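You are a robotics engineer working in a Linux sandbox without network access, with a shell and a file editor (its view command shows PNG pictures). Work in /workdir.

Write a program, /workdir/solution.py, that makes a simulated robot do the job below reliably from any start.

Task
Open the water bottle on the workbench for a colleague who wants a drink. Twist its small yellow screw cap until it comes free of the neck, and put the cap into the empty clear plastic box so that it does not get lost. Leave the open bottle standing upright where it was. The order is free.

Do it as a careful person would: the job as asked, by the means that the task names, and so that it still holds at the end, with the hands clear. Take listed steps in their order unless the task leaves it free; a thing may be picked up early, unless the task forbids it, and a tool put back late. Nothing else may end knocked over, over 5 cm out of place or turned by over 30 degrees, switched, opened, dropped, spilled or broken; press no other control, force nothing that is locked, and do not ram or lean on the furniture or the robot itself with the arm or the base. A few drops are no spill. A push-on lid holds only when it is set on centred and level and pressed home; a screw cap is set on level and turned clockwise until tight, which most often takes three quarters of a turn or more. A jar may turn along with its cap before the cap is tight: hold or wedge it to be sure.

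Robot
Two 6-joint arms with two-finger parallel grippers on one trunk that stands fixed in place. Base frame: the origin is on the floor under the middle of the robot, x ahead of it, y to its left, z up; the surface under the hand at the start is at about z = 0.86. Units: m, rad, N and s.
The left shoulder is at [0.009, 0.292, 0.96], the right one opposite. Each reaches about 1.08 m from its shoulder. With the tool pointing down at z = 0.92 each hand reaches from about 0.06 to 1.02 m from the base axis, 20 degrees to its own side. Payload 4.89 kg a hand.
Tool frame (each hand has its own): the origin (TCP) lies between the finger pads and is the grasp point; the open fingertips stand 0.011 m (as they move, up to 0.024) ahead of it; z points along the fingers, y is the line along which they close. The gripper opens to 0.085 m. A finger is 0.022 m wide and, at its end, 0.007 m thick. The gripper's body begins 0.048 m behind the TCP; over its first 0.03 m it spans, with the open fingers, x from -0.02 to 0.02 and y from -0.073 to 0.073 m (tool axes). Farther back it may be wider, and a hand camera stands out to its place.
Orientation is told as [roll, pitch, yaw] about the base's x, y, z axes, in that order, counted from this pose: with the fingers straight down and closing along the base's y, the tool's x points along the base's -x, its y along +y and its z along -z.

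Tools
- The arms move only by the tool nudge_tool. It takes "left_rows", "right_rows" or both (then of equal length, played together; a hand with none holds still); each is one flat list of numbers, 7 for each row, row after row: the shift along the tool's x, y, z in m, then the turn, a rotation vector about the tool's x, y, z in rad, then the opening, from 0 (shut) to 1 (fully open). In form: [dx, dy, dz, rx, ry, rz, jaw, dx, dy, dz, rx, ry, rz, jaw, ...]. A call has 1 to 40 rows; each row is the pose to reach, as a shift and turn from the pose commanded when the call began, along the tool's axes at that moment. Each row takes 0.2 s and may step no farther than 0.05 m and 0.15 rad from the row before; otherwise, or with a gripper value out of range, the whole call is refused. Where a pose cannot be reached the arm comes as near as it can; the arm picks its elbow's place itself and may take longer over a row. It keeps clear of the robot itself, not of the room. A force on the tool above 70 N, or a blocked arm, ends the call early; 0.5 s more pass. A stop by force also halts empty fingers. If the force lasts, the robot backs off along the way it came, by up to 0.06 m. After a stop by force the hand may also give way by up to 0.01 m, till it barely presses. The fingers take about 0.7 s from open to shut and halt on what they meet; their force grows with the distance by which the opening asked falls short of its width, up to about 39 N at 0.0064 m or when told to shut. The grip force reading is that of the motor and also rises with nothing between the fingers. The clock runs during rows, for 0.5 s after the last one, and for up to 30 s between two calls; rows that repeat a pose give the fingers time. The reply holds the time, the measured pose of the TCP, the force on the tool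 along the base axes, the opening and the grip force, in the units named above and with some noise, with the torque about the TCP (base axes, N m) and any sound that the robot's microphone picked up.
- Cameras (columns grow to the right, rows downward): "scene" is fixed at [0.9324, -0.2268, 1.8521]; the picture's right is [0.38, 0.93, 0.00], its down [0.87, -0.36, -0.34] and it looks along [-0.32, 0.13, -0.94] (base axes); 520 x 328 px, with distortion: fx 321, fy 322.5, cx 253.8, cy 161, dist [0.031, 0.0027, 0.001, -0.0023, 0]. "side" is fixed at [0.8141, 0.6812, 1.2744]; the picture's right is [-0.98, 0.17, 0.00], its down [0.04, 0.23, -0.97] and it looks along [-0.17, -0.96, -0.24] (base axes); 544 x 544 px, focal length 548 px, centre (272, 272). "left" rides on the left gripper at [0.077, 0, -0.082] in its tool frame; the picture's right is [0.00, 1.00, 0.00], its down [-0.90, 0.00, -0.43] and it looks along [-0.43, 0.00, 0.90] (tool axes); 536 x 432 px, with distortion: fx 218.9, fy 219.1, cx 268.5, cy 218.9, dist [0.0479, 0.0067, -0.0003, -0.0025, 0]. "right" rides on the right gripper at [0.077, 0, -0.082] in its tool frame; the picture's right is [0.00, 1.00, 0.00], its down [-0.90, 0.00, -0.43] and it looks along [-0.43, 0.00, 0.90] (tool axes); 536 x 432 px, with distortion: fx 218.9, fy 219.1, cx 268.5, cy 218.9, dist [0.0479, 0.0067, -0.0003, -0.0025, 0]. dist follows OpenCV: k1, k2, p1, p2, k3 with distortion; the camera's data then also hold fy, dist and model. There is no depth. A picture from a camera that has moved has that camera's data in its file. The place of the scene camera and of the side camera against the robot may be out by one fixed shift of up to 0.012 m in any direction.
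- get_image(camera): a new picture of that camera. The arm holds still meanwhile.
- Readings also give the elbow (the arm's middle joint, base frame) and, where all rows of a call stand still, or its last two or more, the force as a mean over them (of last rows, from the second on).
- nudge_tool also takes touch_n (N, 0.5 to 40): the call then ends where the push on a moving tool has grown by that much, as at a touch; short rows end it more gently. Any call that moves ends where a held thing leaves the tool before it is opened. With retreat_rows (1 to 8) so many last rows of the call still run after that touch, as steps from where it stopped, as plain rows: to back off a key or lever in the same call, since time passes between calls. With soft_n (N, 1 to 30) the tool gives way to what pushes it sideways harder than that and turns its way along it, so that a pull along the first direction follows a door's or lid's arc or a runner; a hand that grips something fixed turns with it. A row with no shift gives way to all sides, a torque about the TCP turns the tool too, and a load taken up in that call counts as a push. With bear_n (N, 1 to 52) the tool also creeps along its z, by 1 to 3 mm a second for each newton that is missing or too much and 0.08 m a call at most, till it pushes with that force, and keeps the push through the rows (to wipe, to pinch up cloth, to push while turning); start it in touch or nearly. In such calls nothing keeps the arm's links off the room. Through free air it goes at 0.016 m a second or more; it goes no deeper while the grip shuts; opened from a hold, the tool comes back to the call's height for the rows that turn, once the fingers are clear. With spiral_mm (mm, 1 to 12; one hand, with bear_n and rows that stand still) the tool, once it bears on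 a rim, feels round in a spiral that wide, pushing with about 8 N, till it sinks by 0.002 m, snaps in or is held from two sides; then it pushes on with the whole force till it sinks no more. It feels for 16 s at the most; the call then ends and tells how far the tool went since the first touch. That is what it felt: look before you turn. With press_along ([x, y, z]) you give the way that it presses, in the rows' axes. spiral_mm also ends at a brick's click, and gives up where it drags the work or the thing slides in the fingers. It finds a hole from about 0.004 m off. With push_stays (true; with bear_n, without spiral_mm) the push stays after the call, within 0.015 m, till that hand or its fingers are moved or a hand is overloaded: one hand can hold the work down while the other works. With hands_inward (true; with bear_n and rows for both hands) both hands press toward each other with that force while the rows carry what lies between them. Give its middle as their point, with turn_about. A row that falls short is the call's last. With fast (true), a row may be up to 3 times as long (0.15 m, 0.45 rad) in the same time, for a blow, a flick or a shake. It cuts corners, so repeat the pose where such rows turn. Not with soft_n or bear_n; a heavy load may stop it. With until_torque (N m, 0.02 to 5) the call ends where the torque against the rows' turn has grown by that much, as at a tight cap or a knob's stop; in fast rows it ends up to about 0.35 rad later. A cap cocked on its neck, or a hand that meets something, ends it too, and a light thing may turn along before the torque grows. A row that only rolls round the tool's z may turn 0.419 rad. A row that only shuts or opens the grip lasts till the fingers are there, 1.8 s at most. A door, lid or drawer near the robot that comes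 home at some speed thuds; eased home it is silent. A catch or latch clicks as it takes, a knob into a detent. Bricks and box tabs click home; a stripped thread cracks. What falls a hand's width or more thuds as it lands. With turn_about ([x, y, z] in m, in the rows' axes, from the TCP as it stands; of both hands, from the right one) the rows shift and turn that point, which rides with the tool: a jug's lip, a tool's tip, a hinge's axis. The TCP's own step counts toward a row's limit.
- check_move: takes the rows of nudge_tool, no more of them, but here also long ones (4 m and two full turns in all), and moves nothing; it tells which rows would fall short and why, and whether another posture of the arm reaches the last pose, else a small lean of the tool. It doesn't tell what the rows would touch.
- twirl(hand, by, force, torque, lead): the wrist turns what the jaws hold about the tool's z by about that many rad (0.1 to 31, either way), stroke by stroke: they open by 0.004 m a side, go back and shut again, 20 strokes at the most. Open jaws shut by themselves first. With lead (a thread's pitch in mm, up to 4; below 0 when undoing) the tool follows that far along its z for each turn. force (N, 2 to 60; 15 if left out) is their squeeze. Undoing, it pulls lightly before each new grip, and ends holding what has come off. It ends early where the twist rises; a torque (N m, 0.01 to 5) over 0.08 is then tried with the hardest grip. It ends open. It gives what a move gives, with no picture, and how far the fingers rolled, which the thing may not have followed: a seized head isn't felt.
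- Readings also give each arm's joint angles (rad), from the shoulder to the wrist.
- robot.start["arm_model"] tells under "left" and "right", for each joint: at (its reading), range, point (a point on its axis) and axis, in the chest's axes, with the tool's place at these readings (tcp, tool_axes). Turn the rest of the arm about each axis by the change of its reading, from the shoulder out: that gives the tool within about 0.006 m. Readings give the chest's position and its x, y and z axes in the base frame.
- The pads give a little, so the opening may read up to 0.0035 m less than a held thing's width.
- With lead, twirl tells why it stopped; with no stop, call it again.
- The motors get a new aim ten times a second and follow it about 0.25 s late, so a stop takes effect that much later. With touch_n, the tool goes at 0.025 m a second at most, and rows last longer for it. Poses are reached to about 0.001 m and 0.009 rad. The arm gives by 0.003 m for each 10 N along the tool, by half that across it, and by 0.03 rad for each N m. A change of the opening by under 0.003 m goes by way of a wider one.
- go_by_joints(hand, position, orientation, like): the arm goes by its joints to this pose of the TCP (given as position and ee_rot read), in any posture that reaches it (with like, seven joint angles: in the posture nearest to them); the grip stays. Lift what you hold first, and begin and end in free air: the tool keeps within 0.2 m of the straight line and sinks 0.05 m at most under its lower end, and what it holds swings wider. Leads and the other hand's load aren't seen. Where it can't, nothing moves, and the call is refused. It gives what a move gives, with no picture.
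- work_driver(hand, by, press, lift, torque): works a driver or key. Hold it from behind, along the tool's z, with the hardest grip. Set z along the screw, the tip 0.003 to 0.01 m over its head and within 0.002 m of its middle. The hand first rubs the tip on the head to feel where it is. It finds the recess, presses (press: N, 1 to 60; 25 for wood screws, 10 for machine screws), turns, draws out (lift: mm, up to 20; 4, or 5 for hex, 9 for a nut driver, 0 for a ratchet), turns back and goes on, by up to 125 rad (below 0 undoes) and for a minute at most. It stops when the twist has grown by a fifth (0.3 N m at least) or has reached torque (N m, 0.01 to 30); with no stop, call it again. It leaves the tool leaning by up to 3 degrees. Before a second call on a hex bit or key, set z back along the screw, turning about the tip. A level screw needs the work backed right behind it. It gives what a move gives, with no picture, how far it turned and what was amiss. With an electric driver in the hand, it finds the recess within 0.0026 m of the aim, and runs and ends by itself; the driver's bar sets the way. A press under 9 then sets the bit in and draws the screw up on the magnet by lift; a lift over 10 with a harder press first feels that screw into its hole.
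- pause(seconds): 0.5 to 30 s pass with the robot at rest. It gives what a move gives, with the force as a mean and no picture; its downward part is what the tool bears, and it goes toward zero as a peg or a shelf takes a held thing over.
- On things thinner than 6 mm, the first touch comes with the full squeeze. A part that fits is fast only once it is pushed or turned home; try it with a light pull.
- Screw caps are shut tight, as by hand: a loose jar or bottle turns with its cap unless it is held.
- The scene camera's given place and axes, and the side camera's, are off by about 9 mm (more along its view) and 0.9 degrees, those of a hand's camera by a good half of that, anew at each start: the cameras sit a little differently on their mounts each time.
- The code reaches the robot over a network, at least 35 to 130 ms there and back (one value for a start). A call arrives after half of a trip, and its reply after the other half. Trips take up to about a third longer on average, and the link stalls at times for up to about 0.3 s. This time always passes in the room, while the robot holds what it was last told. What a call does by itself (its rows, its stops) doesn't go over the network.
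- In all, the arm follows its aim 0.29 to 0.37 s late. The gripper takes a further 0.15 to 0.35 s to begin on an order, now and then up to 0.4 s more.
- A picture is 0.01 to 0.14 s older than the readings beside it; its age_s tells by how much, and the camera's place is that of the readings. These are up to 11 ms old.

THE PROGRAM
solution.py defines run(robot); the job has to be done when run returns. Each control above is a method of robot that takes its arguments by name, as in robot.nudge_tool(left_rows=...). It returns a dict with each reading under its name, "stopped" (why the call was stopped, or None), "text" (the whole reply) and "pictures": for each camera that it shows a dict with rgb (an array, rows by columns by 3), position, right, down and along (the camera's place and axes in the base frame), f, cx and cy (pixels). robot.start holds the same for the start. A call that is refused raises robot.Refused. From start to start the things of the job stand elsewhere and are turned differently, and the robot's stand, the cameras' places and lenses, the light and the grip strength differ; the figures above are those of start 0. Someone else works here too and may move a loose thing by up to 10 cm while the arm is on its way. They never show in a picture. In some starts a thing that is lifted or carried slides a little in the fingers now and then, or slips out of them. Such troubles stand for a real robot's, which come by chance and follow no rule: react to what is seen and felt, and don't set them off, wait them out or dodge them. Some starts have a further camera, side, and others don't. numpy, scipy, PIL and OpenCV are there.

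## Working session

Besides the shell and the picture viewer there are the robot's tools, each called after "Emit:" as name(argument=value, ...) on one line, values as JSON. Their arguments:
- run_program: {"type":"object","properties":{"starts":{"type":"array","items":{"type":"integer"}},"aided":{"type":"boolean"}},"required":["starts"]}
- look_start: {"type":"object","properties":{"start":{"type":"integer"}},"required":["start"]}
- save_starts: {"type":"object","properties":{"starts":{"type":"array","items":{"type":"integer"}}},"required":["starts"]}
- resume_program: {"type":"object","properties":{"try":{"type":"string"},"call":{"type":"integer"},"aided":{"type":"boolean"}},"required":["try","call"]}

Start 0 reads:
t: 0.0
left_position: [0.4593, 0.1189, 1.2153]
left_ee_rot: [0.0, 0.0, 0.0]
left_force: [0.0, 0.3, 0.1]
left_torque: [0.01, 0.0, -0.04]
left_opening: 0.0853
left_gripper_force: 0.1
left_joint angles: [0.375, -0.009, 0.0, 1.393, 1.384, 1.571, 0.375]
left_elbow: [0.0534, 0.414, 1.3843]
right_position: [0.4863, -0.2787, 1.2475]
right_ee_rot: [0.0, 0.0, 0.0]
right_force: [-0.1, -0.2, -0.1]
right_torque: [0.0, 0.03, 0.0]
right_opening: 0.085
right_gripper_force: 0.1
right_joint angles: [0.017, -0.113, 0.0, 1.407, 1.293, 1.571, 0.017]
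right_elbow: [0.0107, -0.4125, 1.3835]
chest position: [0.0, 0.0001, 0.96]
chest axes: [[1.0, -0.0002, 0.0], [0.0002, 1.0, 0.0], [0.0, 0.0, 1.0]]
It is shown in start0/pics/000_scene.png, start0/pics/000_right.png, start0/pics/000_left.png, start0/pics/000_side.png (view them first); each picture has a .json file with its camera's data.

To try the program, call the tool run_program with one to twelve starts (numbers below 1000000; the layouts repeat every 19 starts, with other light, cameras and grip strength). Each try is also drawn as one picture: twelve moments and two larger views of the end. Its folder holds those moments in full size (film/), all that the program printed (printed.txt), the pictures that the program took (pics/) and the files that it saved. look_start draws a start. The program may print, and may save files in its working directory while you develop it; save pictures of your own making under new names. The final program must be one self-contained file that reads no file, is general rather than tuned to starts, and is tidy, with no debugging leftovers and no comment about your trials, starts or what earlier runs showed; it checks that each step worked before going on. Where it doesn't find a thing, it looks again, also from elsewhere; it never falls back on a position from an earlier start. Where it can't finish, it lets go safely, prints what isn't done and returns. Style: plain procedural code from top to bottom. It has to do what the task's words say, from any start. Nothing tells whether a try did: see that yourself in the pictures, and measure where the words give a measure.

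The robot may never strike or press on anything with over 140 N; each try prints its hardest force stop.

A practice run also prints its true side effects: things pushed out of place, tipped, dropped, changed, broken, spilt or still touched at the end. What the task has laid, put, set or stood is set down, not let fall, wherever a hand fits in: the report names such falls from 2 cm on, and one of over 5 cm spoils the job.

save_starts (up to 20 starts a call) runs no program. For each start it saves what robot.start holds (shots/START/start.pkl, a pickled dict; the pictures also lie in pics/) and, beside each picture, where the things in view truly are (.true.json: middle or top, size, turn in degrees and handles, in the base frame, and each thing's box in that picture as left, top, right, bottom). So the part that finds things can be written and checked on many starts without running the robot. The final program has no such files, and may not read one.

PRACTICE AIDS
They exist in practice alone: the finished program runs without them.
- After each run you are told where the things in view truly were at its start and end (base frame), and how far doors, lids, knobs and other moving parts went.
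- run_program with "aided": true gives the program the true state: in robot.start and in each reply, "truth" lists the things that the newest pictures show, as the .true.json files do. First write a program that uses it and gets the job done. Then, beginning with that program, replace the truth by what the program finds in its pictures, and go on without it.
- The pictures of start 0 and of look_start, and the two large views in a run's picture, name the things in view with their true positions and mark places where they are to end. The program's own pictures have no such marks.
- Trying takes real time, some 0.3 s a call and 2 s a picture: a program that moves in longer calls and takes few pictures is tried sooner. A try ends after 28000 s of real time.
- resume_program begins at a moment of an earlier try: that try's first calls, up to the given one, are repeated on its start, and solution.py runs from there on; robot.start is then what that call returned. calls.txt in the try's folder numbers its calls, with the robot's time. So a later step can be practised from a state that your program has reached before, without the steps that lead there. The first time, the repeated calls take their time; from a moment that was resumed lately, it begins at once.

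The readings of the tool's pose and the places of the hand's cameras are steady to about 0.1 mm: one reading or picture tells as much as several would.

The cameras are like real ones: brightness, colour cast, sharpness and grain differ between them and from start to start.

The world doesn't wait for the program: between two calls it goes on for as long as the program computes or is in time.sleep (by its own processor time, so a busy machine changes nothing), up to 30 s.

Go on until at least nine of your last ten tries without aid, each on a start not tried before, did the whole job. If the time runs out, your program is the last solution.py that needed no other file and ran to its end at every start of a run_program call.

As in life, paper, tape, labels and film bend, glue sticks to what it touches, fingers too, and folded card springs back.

```bash
cd /workdir; ls -laR . | head -60; cat start0/pics/*.json; nproc; python3 -V; pip list 2>/dev/null
```

```text
.:
total 16
drwxr-xr-x  4 agent agent 4096 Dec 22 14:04 .
drwxr-xr-x 22 root  root  4096 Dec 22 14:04 ..
drwxr-xr-x  2 agent agent 4096 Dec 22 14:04 pics
drwxr-xr-x  3 agent agent 4096 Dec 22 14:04 start0

./pics:
total 8
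drwxr-xr-x 2 agent agent 4096 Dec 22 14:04 .
drwxr-xr-x 4 agent agent 4096 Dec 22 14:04 ..

./start0:
total 12
drwxr-xr-x 3 agent agent 4096 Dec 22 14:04 .
drwxr-xr-x 4 agent agent 4096 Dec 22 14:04 ..
drwxr-xr-x 2 agent agent 4096 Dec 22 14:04 pics

./start0/pics:
total 1108
drwxr-xr-x 2 agent agent   4096 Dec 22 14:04 .
drwxr-xr-x 3 agent agent   4096 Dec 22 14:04 ..
-rw-r--r-- 1 agent agent    276 Jan  1  1970 000_left.json
-rw-r--r-- 1 agent agent 274361 Jan  1  1970 000_left.png
-rw-r--r-- 1 agent agent    276 Jan  1  1970 000_right.json
-rw-r--r-- 1 agent agent 256753 Jan  1  1970 000_right.png
-rw-r--r-- 1 agent agent    274 Jan  1  1970 000_scene.json
-rw-r--r-- 1 agent agent 220324 Jan  1  1970 000_scene.png
-rw-r--r-- 1 agent agent    195 Jan  1  1970 000_side.json
-rw-r--r-- 1 agent agent 354010 Jan  1  1970 000_side.png
{"position": [0.3828, 0.1197, 1.2964], "right": [0.0019, 1.0, -0.0013], "down": [0.9027, -0.0012, 0.4303], "along": [0.4303, -0.0019, -0.9027], "f": 218.9, "cx": 268.5, "cy": 218.9, "fy": 219.1, "dist": [0.0479, 0.0067, -0.0003, -0.0025, 0], "model": "radial", "age_s": 0.048}{"position": [0.4096, -0.2785, 1.3296], "right": [0.0015, 1.0, -0.0016], "down": [0.9027, -0.0006, 0.4304], "along": [0.4304, -0.002, -0.9027], "f": 218.9, "cx": 268.5, "cy": 218.9, "fy": 219.1, "dist": [0.0479, 0.0067, -0.0003, -0.0025, 0], "model": "radial", "age_s": 0.029}{"position": [0.9324, -0.2268, 1.8521], "right": [0.3797, 0.9251, 0.0], "down": [0.8697, -0.3569, -0.3409], "along": [-0.3153, 0.1294, -0.9401], "f": 321.0, "cx": 253.8, "cy": 161.0, "fy": 322.5, "dist": [0.031, 0.0027, 0.001, -0.0023, 0], "model": "radial", "age_s": 0.108}{"position": [0.8141, 0.6812, 1.2744], "right": [-0.985, 0.1727, 0.0], "down": [0.041, 0.2336, -0.9715], "along": [-0.1678, -0.9569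, -0.2372], "f": 547.7, "cx": 272.0, "cy": 272.0, "age_s": 0.11}2
Python 3.13.15
```

View /workdir/start0/pics/000_scene.png

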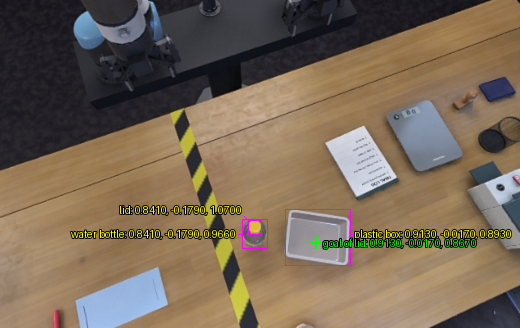

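View /workdir/start0/pics/000_right.png

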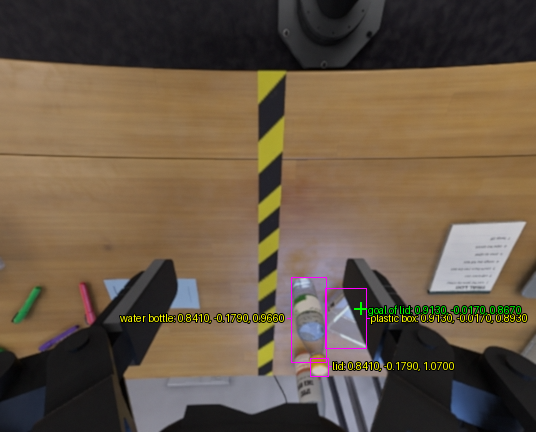

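View /workdir/start0/pics/000_left.png

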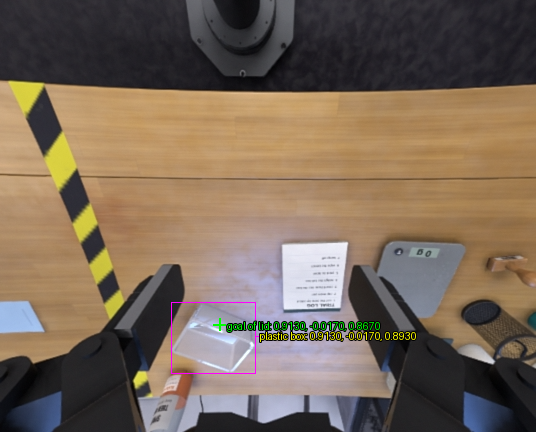

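View /workdir/start0/pics/000_side.png

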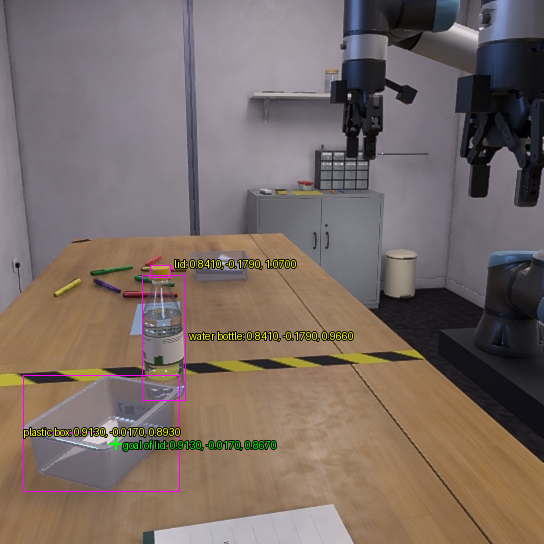

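Emit:
save_starts(starts=[0,1,2,3,4,5,6,7,8,9,10,11,12,13,14,15,16,17,18])

```text
shots/0: start.pkl, pics/000_scene.true.json, pics/000_right.true.json, pics/000_left.true.json, pics/000_side.true.json
shots/1: start.pkl, pics/000_scene.true.json, pics/000_right.true.json, pics/000_left.true.json, pics/000_side.true.json
shots/2: start.pkl, pics/000_scene.true.json, pics/000_right.true.json, pics/000_left.true.json, pics/000_side.true.json
shots/3: start.pkl, pics/000_scene.true.json, pics/000_right.true.json, pics/000_left.true.json, pics/000_side.true.json
shots/4: start.pkl, pics/000_scene.true.json, pics/000_right.true.json, pics/000_left.true.json, pics/000_side.true.json
shots/5: start.pkl, pics/000_scene.true.json, pics/000_right.true.json, pics/000_left.true.json, pics/000_side.true.json
shots/6: start.pkl, pics/000_scene.true.json, pics/000_right.true.json, pics/000_left.true.json, pics/000_side.true.json
shots/7: start.pkl, pics/000_scene.true.json, pics/000_right.true.json, pics/000_left.true.json, pics/000_side.true.json
shots/8: start.pkl, pics/000_scene.true.json, pics/000_right.true.json, pics/000_left.true.json, pics/000_side.true.json
shots/9: start.pkl, pics/000_scene.true.json, pics/000_right.true.json, pics/000_left.true.json, pics/000_side.true.json
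shots/10: start.pkl, pics/000_scene.true.json, pics/000_right.true.json, pics/000_left.true.json, pics/000_side.true.json
shots/11: start.pkl, pics/000_scene.true.json, pics/000_right.true.json, pics/000_left.true.json, pics/000_side.true.json
shots/12: start.pkl, pics/000_scene.true.json, pics/000_right.true.json, pics/000_left.true.json, pics/000_side.true.json
shots/13: start.pkl, pics/000_scene.true.json, pics/000_right.true.json, pics/000_left.true.json, pics/000_side.true.json
shots/14: start.pkl, pics/000_scene.true.json, pics/000_right.true.json, pics/000_left.true.json, pics/000_side.true.json
shots/15: start.pkl, pics/000_scene.true.json, pics/000_right.true.json, pics/000_left.true.json, pics/000_side.true.json
shots/16: start.pkl, pics/000_scene.true.json, pics/000_right.true.json, pics/000_left.true.json, pics/000_side.true.json
shots/17: start.pkl, pics/000_scene.true.json, pics/000_right.true.json, pics/000_left.true.json, pics/000_side.true.json
shots/18: start.pkl, pics/000_scene.true.json, pics/000_right.true.json, pics/000_left.true.json, pics/000_side.true.json
```

```bash
cd /workdir; ls shots/1 shots/1/pics; cat shots/0/pics/000_scene.true.json; echo; python3 -c "
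import pickle,json,numpy as np
s=pickle.load(open('shots/0/start.pkl','rb'))
for k,v in s.items():
    if k=='pictures':
        for c,p in v.items(): print(c,{a:(b if a!='rgb' else b.shape) for a,b in p.items()})
    else: print(k,v)
for i in range(19):
    s=pickle.load(open(f'shots/{i}/start.pkl','rb'))
    print(i,list(s['pictures']),s['left_position'],s['right_position'],s['chest position'] if 'chest position' in s else '')
    for t in json.load(open(f'shots/{i}/pics/000_scene.true.json')): print('   ',t)
"
```

```text
shots/1:
pics
start.pkl

shots/1/pics:
000_left.json
000_left.png
000_left.true.json
000_right.json
000_right.png
000_right.true.json
000_scene.json
000_scene.png
000_scene.true.json
000_side.json
000_side.png
000_side.true.json
{"time_s": 0.0, "things": [{"name": "water bottle", "centre": [0.841, -0.179, 0.966], "size": [0.064, 0.064, 0.213], "yaw": -14.0, "tilt": 0, "foot_top_z": [0.86, 1.073], "box": [242, 219, 267, 248]}, {"name": "lid", "centre": [0.841, -0.179, 1.07], "size": [0.032, 0.032, 0.013], "yaw": -14.0, "tilt": 0, "foot_top_z": [1.063, 1.076], "box": [248, 220, 261, 234]}, {"name": "plastic box", "centre": [0.913, -0.017, 0.893], "size": [0.132, 0.174, 0.066], "yaw": -30.0, "tilt": 0, "foot_top_z": [0.86, 0.926], "box": [285, 209, 350, 265]}]}
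stopped None
text t: 0.0
left_position: [0.4593, 0.1189, 1.2153]
left_ee_rot: [0.0, 0.0, 0.0]
left_force: [0.0, 0.3, 0.1]
left_torque: [0.01, 0.0, -0.04]
left_opening: 0.0853
left_gripper_force: 0.1
left_joint angles: [0.375, -0.009, 0.0, 1.393, 1.384, 1.571, 0.375]
left_elbow: [0.0534, 0.414, 1.3843]
right_position: [0.4863, -0.2787, 1.2475]
right_ee_rot: [0.0, 0.0, 0.0]
right_force: [-0.1, -0.2, -0.1]
right_torque: [0.0, 0.03, 0.0]
right_opening: 0.085
right_gripper_force: 0.1
right_joint angles: [0.017, -0.113, 0.0, 1.407, 1.293, 1.571, 0.017]
right_elbow: [0.0107, -0.4125, 1.3835]
chest position: [0.0, 0.0001, 0.96]
chest axes: [[1.0, -0.0002, 0.0], [0.0002, 1.0, 0.0], [0.0, 0.0, 1.0]]
t 0.0
left_position [0.4593, 0.1189, 1.2153]
left_ee_rot [0.0, 0.0, 0.0]
left_force [0.0, 0.3, 0.1]
left_torque [0.01, 0.0, -0.04]
left_opening 0.0853
left_gripper_force 0.1
left_joint angles [0.375, -0.009, 0.0, 1.393, 1.384, 1.571, 0.375]
left_elbow [0.0534, 0.414, 1.3843]
right_position [0.4863, -0.2787, 1.2475]
right_ee_rot [0.0, 0.0, 0.0]
right_force [-0.1, -0.2, -0.1]
right_torque [0.0, 0.03, 0.0]
right_opening 0.085
right_gripper_force 0.1
right_joint angles [0.017, -0.113, 0.0, 1.407, 1.293, 1.571, 0.017]
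right_elbow [0.0107, -0.4125, 1.3835]
chest position [0.0, 0.0001, 0.96]
chest axes [[1.0, -0.0002, 0.0], [0.0002, 1.0, 0.0], [0.0, 0.0, 1.0]]
scene {'position': array([ 0.9324, -0.2268,  1.8521]), 'right': array([0.3797, 0.9251, 0.    ]), 'down': array([ 0.8697, -0.3569, -0.3409]), 'along': array([-0.3153,  0.1294, -0.9401]), 'f': 321.0, 'cx': 253.8, 'cy': 161.0, 'fy': 322.5, 'dist': array([ 0.031 ,  0.0027,  0.001 , -0.0023,  0.    ]), 'model': 'radial', 'age_s': 0.108, 'rgb': (328, 520, 3)}
right {'position': array([ 0.4096, -0.2785,  1.3296]), 'right': array([ 0.0015,  1.    , -0.0016]), 'down': array([ 9.027e-01, -6.000e-04,  4.304e-01]), 'along': array([ 0.4304, -0.002 , -0.9027]), 'f': 218.9, 'cx': 268.5, 'cy': 218.9, 'fy': 219.1, 'dist': array([ 0.0479,  0.0067, -0.0003, -0.0025,  0.    ]), 'model': 'radial', 'age_s': 0.029, 'rgb': (432, 536, 3)}
left {'position': array([0.3828, 0.1197, 1.2964]), 'right': array([ 0.0019,  1.    , -0.0013]), 'down': array([ 0.9027, -0.0012,  0.4303]), 'along': array([ 0.4303, -0.0019, -0.9027]), 'f': 218.9, 'cx': 268.5, 'cy': 218.9, 'fy': 219.1, 'dist': array([ 0.0479,  0.0067, -0.0003, -0.0025,  0.    ]), 'model': 'radial', 'age_s': 0.048, 'rgb': (432, 536, 3)}
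side {'position': array([0.8141, 0.6812, 1.2744]), 'right': array([-0.985 ,  0.1727,  0.    ]), 'down': array([ 0.041 ,  0.2336, -0.9715]), 'along': array([-0.1678, -0.9569, -0.2372]), 'f': 547.7, 'cx': 272.0, 'cy': 272.0, 'age_s': 0.11, 'rgb': (544, 544, 3)}
arm_model {'left': {'at': [0.37472, -0.00855, 0.0, 1.39347, 1.38492, 1.5708, 0.37437], 'range': [[-2.96706, 2.96706], [-1.65806, 1.95477], [0.0, 0.0], [0.03491, 2.86234], [-1.15192, 4.76475], [-2.96706, 2.96706], [-3.05433, 3.05433]], 'point': [[0.06, 0.42, 0.0], [0.0095, 0.2916, 0.0], [0.0095, 0.2916, 0.0], [0.0541, 0.4148, 0.425], [0.4126, 0.2738, 0.4974], [0.3661, 0.1556, 0.4974], [0.4591, 0.119, 0.3974]], 'axis': [[0.0, 0.0, -1.0], [0.366, 0.9306, 0.0], [0.0, 0.0, 0.0], [0.366, 0.9306, 0.0], [-0.366, -0.9306, 0.0], [0.9306, -0.366, 0.0], [0.0, 0.0, 1.0]], 'slides': [False, False, False, False, False, False, False], 'tcp': [0.4591, 0.119, 0.2554], 'tool_axes': [[-1.0, 0.0003, 0.0], [0.0003, 1.0, 0.0], [0.0, 0.0, -1.0]]}, 'right': {'at': [0.0171, -0.1138, 0.0, 1.40708, 1.29329, 1.5708, 0.01728], 'range': [[-2.96706, 2.96706], [-1.65806, 1.95477], [0.0, 0.0], [0.03491, 2.86234], [-1.15192, 4.76475], [-2.96706, 2.96706], [-3.05433, 3.05433]], 'point': [[0.06, -0.42, 0.0], [0.0576, -0.282, 0.0], [0.0576, -0.282, 0.0], [0.0116, -0.4138, 0.4222], [0.3886, -0.4074, 0.5297], [0.3864, -0.2804, 0.5297], [0.4864, -0.2787, 0.4297]], 'axis': [[0.0, 0.0, 1.0], [-0.0171, 0.9999, 0.0], [0.0, 0.0, 0.0], [-0.0171, 0.9999, 0.0], [0.0171, -0.9999, 0.0], [-0.9999, -0.0171, 0.0], [0.0, 0.0, -1.0]], 'slides': [False, False, False, False, False, False, False], 'tcp': [0.4864, -0.2787, 0.2876], 'tool_axes': [[-1.0, 0.0002, 0.0], [0.0002, 1.0, 0.0], [0.0, 0.0, -1.0]]}}
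0 ['scene', 'right', 'left', 'side'] [0.4593, 0.1189, 1.2153] [0.4863, -0.2787, 1.2475] [0.0, 0.0001, 0.96]
    time_s
    things
1 ['scene', 'right', 'left', 'side'] [0.4504, 0.1482, 1.2305] [0.3442, -0.1794, 1.306] [-0.0002, -0.0, 0.9601]
    time_s
    things
2 ['scene', 'right', 'left', 'side'] [0.3876, 0.0212, 1.2423] [0.4728, -0.3013, 1.2305] [-0.0001, -0.0, 0.9601]
    time_s
    things
3 ['scene', 'right', 'left', 'side'] [0.4994, 0.2545, 1.2111] [0.3673, -0.1253, 1.2583] [-0.0, 0.0, 0.96]
    time_s
    things
4 ['scene', 'right', 'left', 'side'] [0.4552, 0.1331, 1.2099] [0.3507, -0.166, 1.3063] [-0.0001, 0.0, 0.96]
    time_s
    things
5 ['scene', 'right', 'left', 'side'] [0.3686, 0.1215, 1.2679] [0.4581, -0.3228, 1.2695] [-0.0001, -0.0001, 0.9601]
    time_s
    things
6 ['scene', 'right', 'left', 'side'] [0.4628, 0.1035, 1.1843] [0.4016, -0.2515, 1.2787] [0.0, -0.0001, 0.9601]
    time_s
    things
7 ['scene', 'right', 'left', 'side'] [0.3745, 0.1011, 1.2705] [0.4355, -0.1879, 1.2262] [-0.0002, 0.0002, 0.96]
    time_s
    things
8 ['scene', 'right', 'left', 'side'] [0.3821, 0.069, 1.2268] [0.3703, -0.2962, 1.3023] [0.0001, 0.0002, 0.9601]
    time_s
    things
9 ['scene', 'right', 'left', 'side'] [0.4596, 0.3209, 1.2308] [0.3835, -0.0604, 1.274] [-0.0001, 0.0001, 0.96]
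    time_s
    things
10 ['scene', 'right', 'left', 'side'] [0.3704, 0.1158, 1.2551] [0.3689, -0.1202, 1.2897] [-0.0, -0.0, 0.96]
    time_s
    things
11 ['scene', 'right', 'left', 'side'] [0.3751, 0.0993, 1.2704] [0.4424, -0.344, 1.257] [0.0001, -0.0001, 0.9601]
    time_s
    things
12 ['scene', 'right', 'left', 'side'] [0.3699, 0.1178, 1.2661] [0.4779, -0.293, 1.2153] [-0.0001, -0.0, 0.9599]
    time_s
    things
13 ['scene', 'right', 'left', 'side'] [0.3864, 0.0353, 1.2595] [0.4277, -0.3624, 1.2817] [-0.0001, -0.0001, 0.96]
    time_s
    things
14 ['scene', 'right', 'left', 'side'] [0.3847, 0.0503, 1.2723] [0.484, -0.2829, 1.2358] [0.0, -0.0001, 0.96]
    time_s
    things
15 ['scene', 'right', 'left', 'side'] [0.4617, 0.1086, 1.2143] [0.3294, -0.2049, 1.3094] [0.0, 0.0001, 0.9597]
    time_s
    things
16 ['scene', 'right', 'left', 'side'] [0.3656, 0.1303, 1.313] [0.4224, -0.2149, 1.2765] [0.0, -0.0001, 0.9598]
    time_s
    things
17 ['scene', 'right', 'left', 'side'] [0.3669, 0.1258, 1.2591] [0.4642, -0.3144, 1.2513] [-0.0001, 0.0001, 0.9599]
    time_s
    things
18 ['scene', 'right', 'left', 'side'] [0.4094, 0.3825, 1.2667] [0.387, -0.0283, 1.2511] [0.0, -0.0001, 0.96]
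    time_s
    things
```

```bash
cd /workdir; python3 -c "
import pickle,json,numpy as np,cv2
ims=[];ims2=[]
for i in range(19):
    s=pickle.load(open(f'shots/{i}/start.pkl','rb'))
    p=s['pictures']['scene'];q=s['pictures']['side']
    print(i,p['position'],p['along'],p['f'],p['rgb'].shape,'side',q['position'],q['f'],q['rgb'].shape, s['pictures']['left']['f'],s['pictures']['left']['rgb'].shape)
    for t in json.load(open(f'shots/{i}/pics/000_scene.true.json'))['things']: print('   ',t['name'],t['centre'],t['size'],t['yaw'],t['foot_top_z'])
    im=cv2.resize(p['rgb'][:,:,::-1].copy(),(520,328)); cv2.putText(im,str(i),(5,25),0,0.9,(0,0,255),2); ims.append(im)
    im=cv2.resize(q['rgb'][:,:,::-1].copy(),(400,400)); cv2.putText(im,str(i),(5,25),0,0.9,(0,0,255),2); ims2.append(im)
ims.append(ims[0]*0);ims2.append(ims2[0]*0)
cv2.imwrite('m1.png',np.vstack([np.hstack(ims[i:i+3]) for i in range(0,9,3)]))
ims.append(ims[0]*0)
cv2.imwrite('m2.png',np.vstack([np.hstack(ims[i:i+3]) for i in range(9,21,3)]))
cv2.imwrite('m3.png',np.vstack([np.hstack(ims2[i:i+5]) for i in range(0,20,5)]))
"
```

```text
0 [ 0.9324 -0.2268  1.8521] [-0.3153  0.1294 -0.9401] 321.0 (328, 520, 3) side [0.8141 0.6812 1.2744] 547.7 (544, 544, 3) 218.9 (432, 536, 3)
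    water bottle [0.841, -0.179, 0.966] [0.064, 0.064, 0.213] -14.0 [0.86, 1.073]
    lid [0.841, -0.179, 1.07] [0.032, 0.032, 0.013] -14.0 [1.063, 1.076]
    plastic box [0.913, -0.017, 0.893] [0.132, 0.174, 0.066] -30.0 [0.86, 0.926]
1 [0.9079 0.1278 1.9106] [-0.3503 -0.1042 -0.9308] 281.6 (328, 520, 3) side [ 0.9023 -0.8122  1.2866] 502.5 (544, 544, 3) 218.9 (432, 536, 3)
    water bottle [0.687, -0.011, 0.966] [0.064, 0.064, 0.213] 158.0 [0.86, 1.073]
    lid [0.687, -0.011, 1.07] [0.032, 0.032, 0.013] 158.0 [1.063, 1.076]
    plastic box [0.922, 0.058, 0.893] [0.132, 0.174, 0.066] 87.0 [0.86, 0.926]
2 [ 0.2773 -0.1542  1.7973] [ 0.2552  0.1288 -0.9583] 441.8 (328, 520, 3) side [0.1947 0.5748 1.2484] 652.0 (544, 544, 3) 218.9 (432, 536, 3)
    water bottle [0.545, -0.199, 0.966] [0.064, 0.064, 0.213] -113.0 [0.86, 1.073]
    lid [0.545, -0.199, 1.07] [0.032, 0.032, 0.013] -113.0 [1.063, 1.076]
    plastic box [0.534, 0.053, 0.893] [0.132, 0.174, 0.066] 6.0 [0.86, 0.926]
3 [0.3909 0.2425 2.0313] [ 0.0862 -0.2455 -0.9656] 392.2 (328, 520, 3) side [-0.2996  1.0196  1.3979] 731.0 (544, 544, 3) 218.9 (432, 536, 3)
    water bottle [0.297, 0.002, 0.966] [0.064, 0.064, 0.213] -91.0 [0.86, 1.073]
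    lid [0.297, 0.002, 1.07] [0.032, 0.032, 0.013] -91.0 [1.063, 1.076]
    plastic box [0.913, 0.097, 0.893] [0.132, 0.174, 0.066] -53.0 [0.86, 0.926]
    notepad [0.6, 0.48, 0.864] [0.148, 0.21, 0.008] -87.0 [0.86, 0.868]
4 [0.3579 0.201  1.8872] [ 0.2375 -0.3661 -0.8998] 441.8 (328, 520, 3) side [ 0.9182 -0.8027  1.277 ] 544.2 (544, 544, 3) 218.9 (432, 536, 3)
    water bottle [0.515, -0.083, 0.966] [0.064, 0.064, 0.213] 60.0 [0.86, 1.073]
    lid [0.515, -0.083, 1.07] [0.032, 0.032, 0.013] 60.0 [1.063, 1.076]
    plastic box [0.866, -0.088, 0.893] [0.132, 0.174, 0.066] -111.0 [0.86, 0.926]
5 [ 0.7384 -0.1564  1.9531] [-0.1771  0.1032 -0.9788] 311.0 (328, 520, 3) side [ 0.9538 -0.8773  1.3227] 537.1 (544, 544, 3) 218.9 (432, 536, 3)
    water bottle [0.598, -0.128, 0.966] [0.064, 0.064, 0.213] 23.0 [0.86, 1.073]
    lid [0.598, -0.128, 1.07] [0.032, 0.032, 0.013] 22.0 [1.063, 1.076]
    plastic box [0.935, 0.03, 0.893] [0.132, 0.174, 0.066] -81.0 [0.86, 0.926]
6 [ 0.8149 -0.1803  1.848 ] [-0.3577  0.0799 -0.9304] 308.5 (328, 520, 3) side [-0.0721 -0.5519  1.2377] 673.5 (544, 544, 3) 218.9 (432, 536, 3)
    water bottle [0.516, -0.065, 0.966] [0.064, 0.064, 0.213] 104.0 [0.86, 1.073]
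    lid [0.516, -0.065, 1.07] [0.032, 0.032, 0.013] 104.0 [1.063, 1.076]
    plastic box [0.728, -0.147, 0.893] [0.132, 0.174, 0.066] 78.0 [0.86, 0.926]
7 [ 0.7586 -0.5102  2.2333] [-0.0844  0.3547 -0.9312] 441.8 (328, 520, 3) side [0.6828 0.7381 1.3379] 564.1 (544, 544, 3) 218.9 (432, 536, 3)
    water bottle [0.594, 0.02, 0.966] [0.064, 0.064, 0.213] 121.0 [0.86, 1.073]
    lid [0.594, 0.02, 1.07] [0.032, 0.032, 0.013] 121.0 [1.063, 1.076]
    plastic box [0.919, -0.173, 0.893] [0.132, 0.174, 0.066] -63.0 [0.86, 0.926]
8 [ 0.8602 -0.0385  1.9179] [-0.3386 -0.0604 -0.939 ] 291.2 (328, 520, 3) side [0.8943 0.6769 1.2385] 540.6 (544, 544, 3) 218.9 (432, 536, 3)
    water bottle [0.474, -0.148, 0.966] [0.064, 0.064, 0.213] -29.0 [0.86, 1.073]
    lid [0.474, -0.148, 1.07] [0.032, 0.032, 0.013] -29.0 [1.063, 1.076]
    plastic box [0.858, -0.13, 0.893] [0.132, 0.174, 0.066] 52.0 [0.86, 0.926]
9 [0.5859 0.2325 1.8896] [-0.157  -0.2556 -0.9539] 441.8 (328, 520, 3) side [ 1.0868 -0.376   1.3997] 578.2 (544, 544, 3) 218.9 (432, 536, 3)
    water bottle [0.518, 0.186, 0.966] [0.064, 0.064, 0.213] 38.0 [0.86, 1.073]
    lid [0.518, 0.186, 1.07] [0.032, 0.032, 0.013] 38.0 [1.063, 1.076]
    plastic box [0.611, -0.056, 0.893] [0.132, 0.174, 0.066] -55.0 [0.86, 0.926]Traceback (most recent call last):
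  File "<string>", line 8, in <module>
    for t in json.load(open(f'shots/{i}/pics/000_scene.true.json'))['things']: print('   ',t['name'],t['centre'],t['size'],t['yaw'],t['foot_top_z'])
                                                                                                                 ~^^^^^^^^
KeyError: 'size'
```

View /workdir/m1.png

```text
The path /workdir/m1.png does not exist. Please provide a valid path.
```

View /workdir/m2.png

```text
The path /workdir/m2.png does not exist. Please provide a valid path.
```

View /workdir/m3.png

```text
The path /workdir/m3.png does not exist. Please provide a valid path.
```

```bash
cd /workdir; python3 -c "
import pickle,json,numpy as np,cv2
ims=[];ims2=[]
for i in range(19):
    s=pickle.load(open(f'shots/{i}/start.pkl','rb'))
    p=s['pictures']['scene'];q=s['pictures']['side']
    if i>8:
      print(i,p['position'],p['along'],p['f'],p['rgb'].shape,'side',q['position'],q['f'])
      for t in json.load(open(f'shots/{i}/pics/000_scene.true.json'))['things']: print('   ',t['name'],t.get('centre'),t.get('size'),t.get('yaw'), '' if 'size' in t else t)
    im=cv2.resize(p['rgb'][:,:,::-1].copy(),(520,328)); cv2.putText(im,str(i),(5,25),0,0.9,(0,0,255),2); ims.append(im)
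    im=cv2.resize(q['rgb'][:,:,::-1].copy(),(400,400)); cv2.putText(im,str(i),(5,25),0,0.9,(0,0,255),2); ims2.append(im)
ims.append(ims[0]*0);ims2.append(ims2[0]*0)
cv2.imwrite('m1.png',np.vstack([np.hstack(ims[i:i+3]) for i in range(0,9,3)]))
ims.append(ims[0]*0)
cv2.imwrite('m2.png',np.vstack([np.hstack(ims[i:i+3]) for i in range(9,21,3)]))
cv2.imwrite('m3.png',np.vstack([np.hstack(ims2[i:i+5]) for i in range(0,20,5)]))
"
```

```text
9 [0.5859 0.2325 1.8896] [-0.157  -0.2556 -0.9539] 441.8 (328, 520, 3) side [ 1.0868 -0.376   1.3997] 578.2
    water bottle [0.518, 0.186, 0.966] [0.064, 0.064, 0.213] 38.0 
    lid [0.518, 0.186, 1.07] [0.032, 0.032, 0.013] 38.0 
    plastic box [0.611, -0.056, 0.893] [0.132, 0.174, 0.066] -55.0 
    kitchen scale tare button [0.657, 0.408, 0.879] None None {'name': 'kitchen scale tare button', 'centre': [0.657, 0.408, 0.879], 'handles': [[0.657, 0.408, 0.881]], 'moves': 'slides', 'axis': [0.0, 0.0, -1.0], 'now': -0.0, 'shut_open': [0.0, 0.002]}
10 [ 0.6225 -0.3241  1.9109] [ 0.0258  0.3248 -0.9454] 441.8 (328, 520, 3) side [0.9211 0.6901 1.3927] 511.9
    water bottle [0.644, 0.044, 0.966] [0.064, 0.064, 0.213] 147.0 
    lid [0.644, 0.044, 1.07] [0.032, 0.032, 0.013] 147.0 
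    plastic box [0.917, -0.151, 0.893] [0.132, 0.174, 0.066] 38.0 
11 [ 0.6959 -0.031   1.9111] [-0.1938 -0.0805 -0.9777] 405.4 (328, 520, 3) side [ 0.1253 -0.7211  1.3476] 572.8
    water bottle [0.566, -0.123, 0.966] [0.064, 0.064, 0.213] -98.0 
    lid [0.566, -0.123, 1.07] [0.032, 0.032, 0.013] -98.0 
    plastic box [0.805, -0.185, 0.893] [0.132, 0.174, 0.066] 53.0 
12 [ 0.7712 -0.0511  1.8031] [-0.3317 -0.035  -0.9427] 356.4 (328, 520, 3) side [0.3706 0.6227 1.2686] 635.6
    water bottle [0.578, -0.072, 0.966] [0.064, 0.064, 0.213] -153.0 
    lid [0.578, -0.072, 1.07] [0.032, 0.032, 0.013] -153.0 
    plastic box [0.68, 0.082, 0.893] [0.132, 0.174, 0.066] 76.0 
13 [ 0.5593 -0.103   1.8511] [-0.0277 -0.0487 -0.9984] 441.8 (328, 520, 3) side [ 0.26   -0.7915  1.3419] 655.5
    water bottle [0.579, -0.16, 0.966] [0.064, 0.064, 0.213] -42.0 
    lid [0.579, -0.16, 1.07] [0.032, 0.032, 0.013] -42.0 
    plastic box [0.746, -0.162, 0.893] [0.132, 0.174, 0.066] -86.0 
14 [ 0.696  -0.0765  1.8518] [-0.2497 -0.0244 -0.968 ] 349.6 (328, 520, 3) side [1.1395 0.2678 1.3965] 693.1
    water bottle [0.54, -0.124, 0.966] [0.064, 0.064, 0.213] 98.0 
    lid [0.54, -0.124, 1.07] [0.032, 0.032, 0.013] 98.0 
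    plastic box [0.702, -0.114, 0.893] [0.132, 0.174, 0.066] -51.0 
15 [ 0.8502 -0.0946  1.9148] [-0.28   -0.0252 -0.9597] 284.8 (328, 520, 3) side [ 1.009  -0.7538  1.3628] 526.6
    water bottle [0.547, -0.081, 0.966] [0.064, 0.064, 0.213] 19.0 
    lid [0.547, -0.081, 1.07] [0.032, 0.032, 0.013] 19.0 
    plastic box [0.887, -0.04, 0.893] [0.132, 0.174, 0.066] -124.0 
16 [0.5286 0.3236 1.8231] [-0.1848 -0.3466 -0.9196] 340.0 (328, 520, 3) side [ 0.0377 -0.9439  1.3462] 747.3
    water bottle [0.509, -0.164, 0.966] [0.064, 0.064, 0.213] -74.0 
    lid [0.509, -0.164, 1.07] [0.032, 0.032, 0.013] -74.0 
    plastic box [0.509, 0.243, 0.893] [0.132, 0.174, 0.066] 45.0 
17 [ 0.6127 -0.1716  1.961 ] [ 0.04    0.1939 -0.9802] 441.8 (328, 520, 3) side [0.3603 0.6516 1.3578] 747.3
    water bottle [0.736, -0.122, 0.966] [0.064, 0.064, 0.213] -114.0 
    lid [0.736, -0.122, 1.07] [0.032, 0.032, 0.013] -114.0 
    plastic box [0.969, -0.004, 0.893] [0.132, 0.174, 0.066] -91.0 
18 [ 0.8859 -0.0125  1.9557] [-0.2744  0.1047 -0.9559] 271.0 (328, 520, 3) side [-0.0907  0.5852  1.3737] 747.3
    water bottle [0.508, 0.195, 0.966] [0.064, 0.064, 0.213] -4.0 
    lid [0.508, 0.195, 1.07] [0.032, 0.032, 0.013] -4.0 
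    plastic box [0.987, 0.091, 0.893] [0.132, 0.174, 0.066] -176.0 
```

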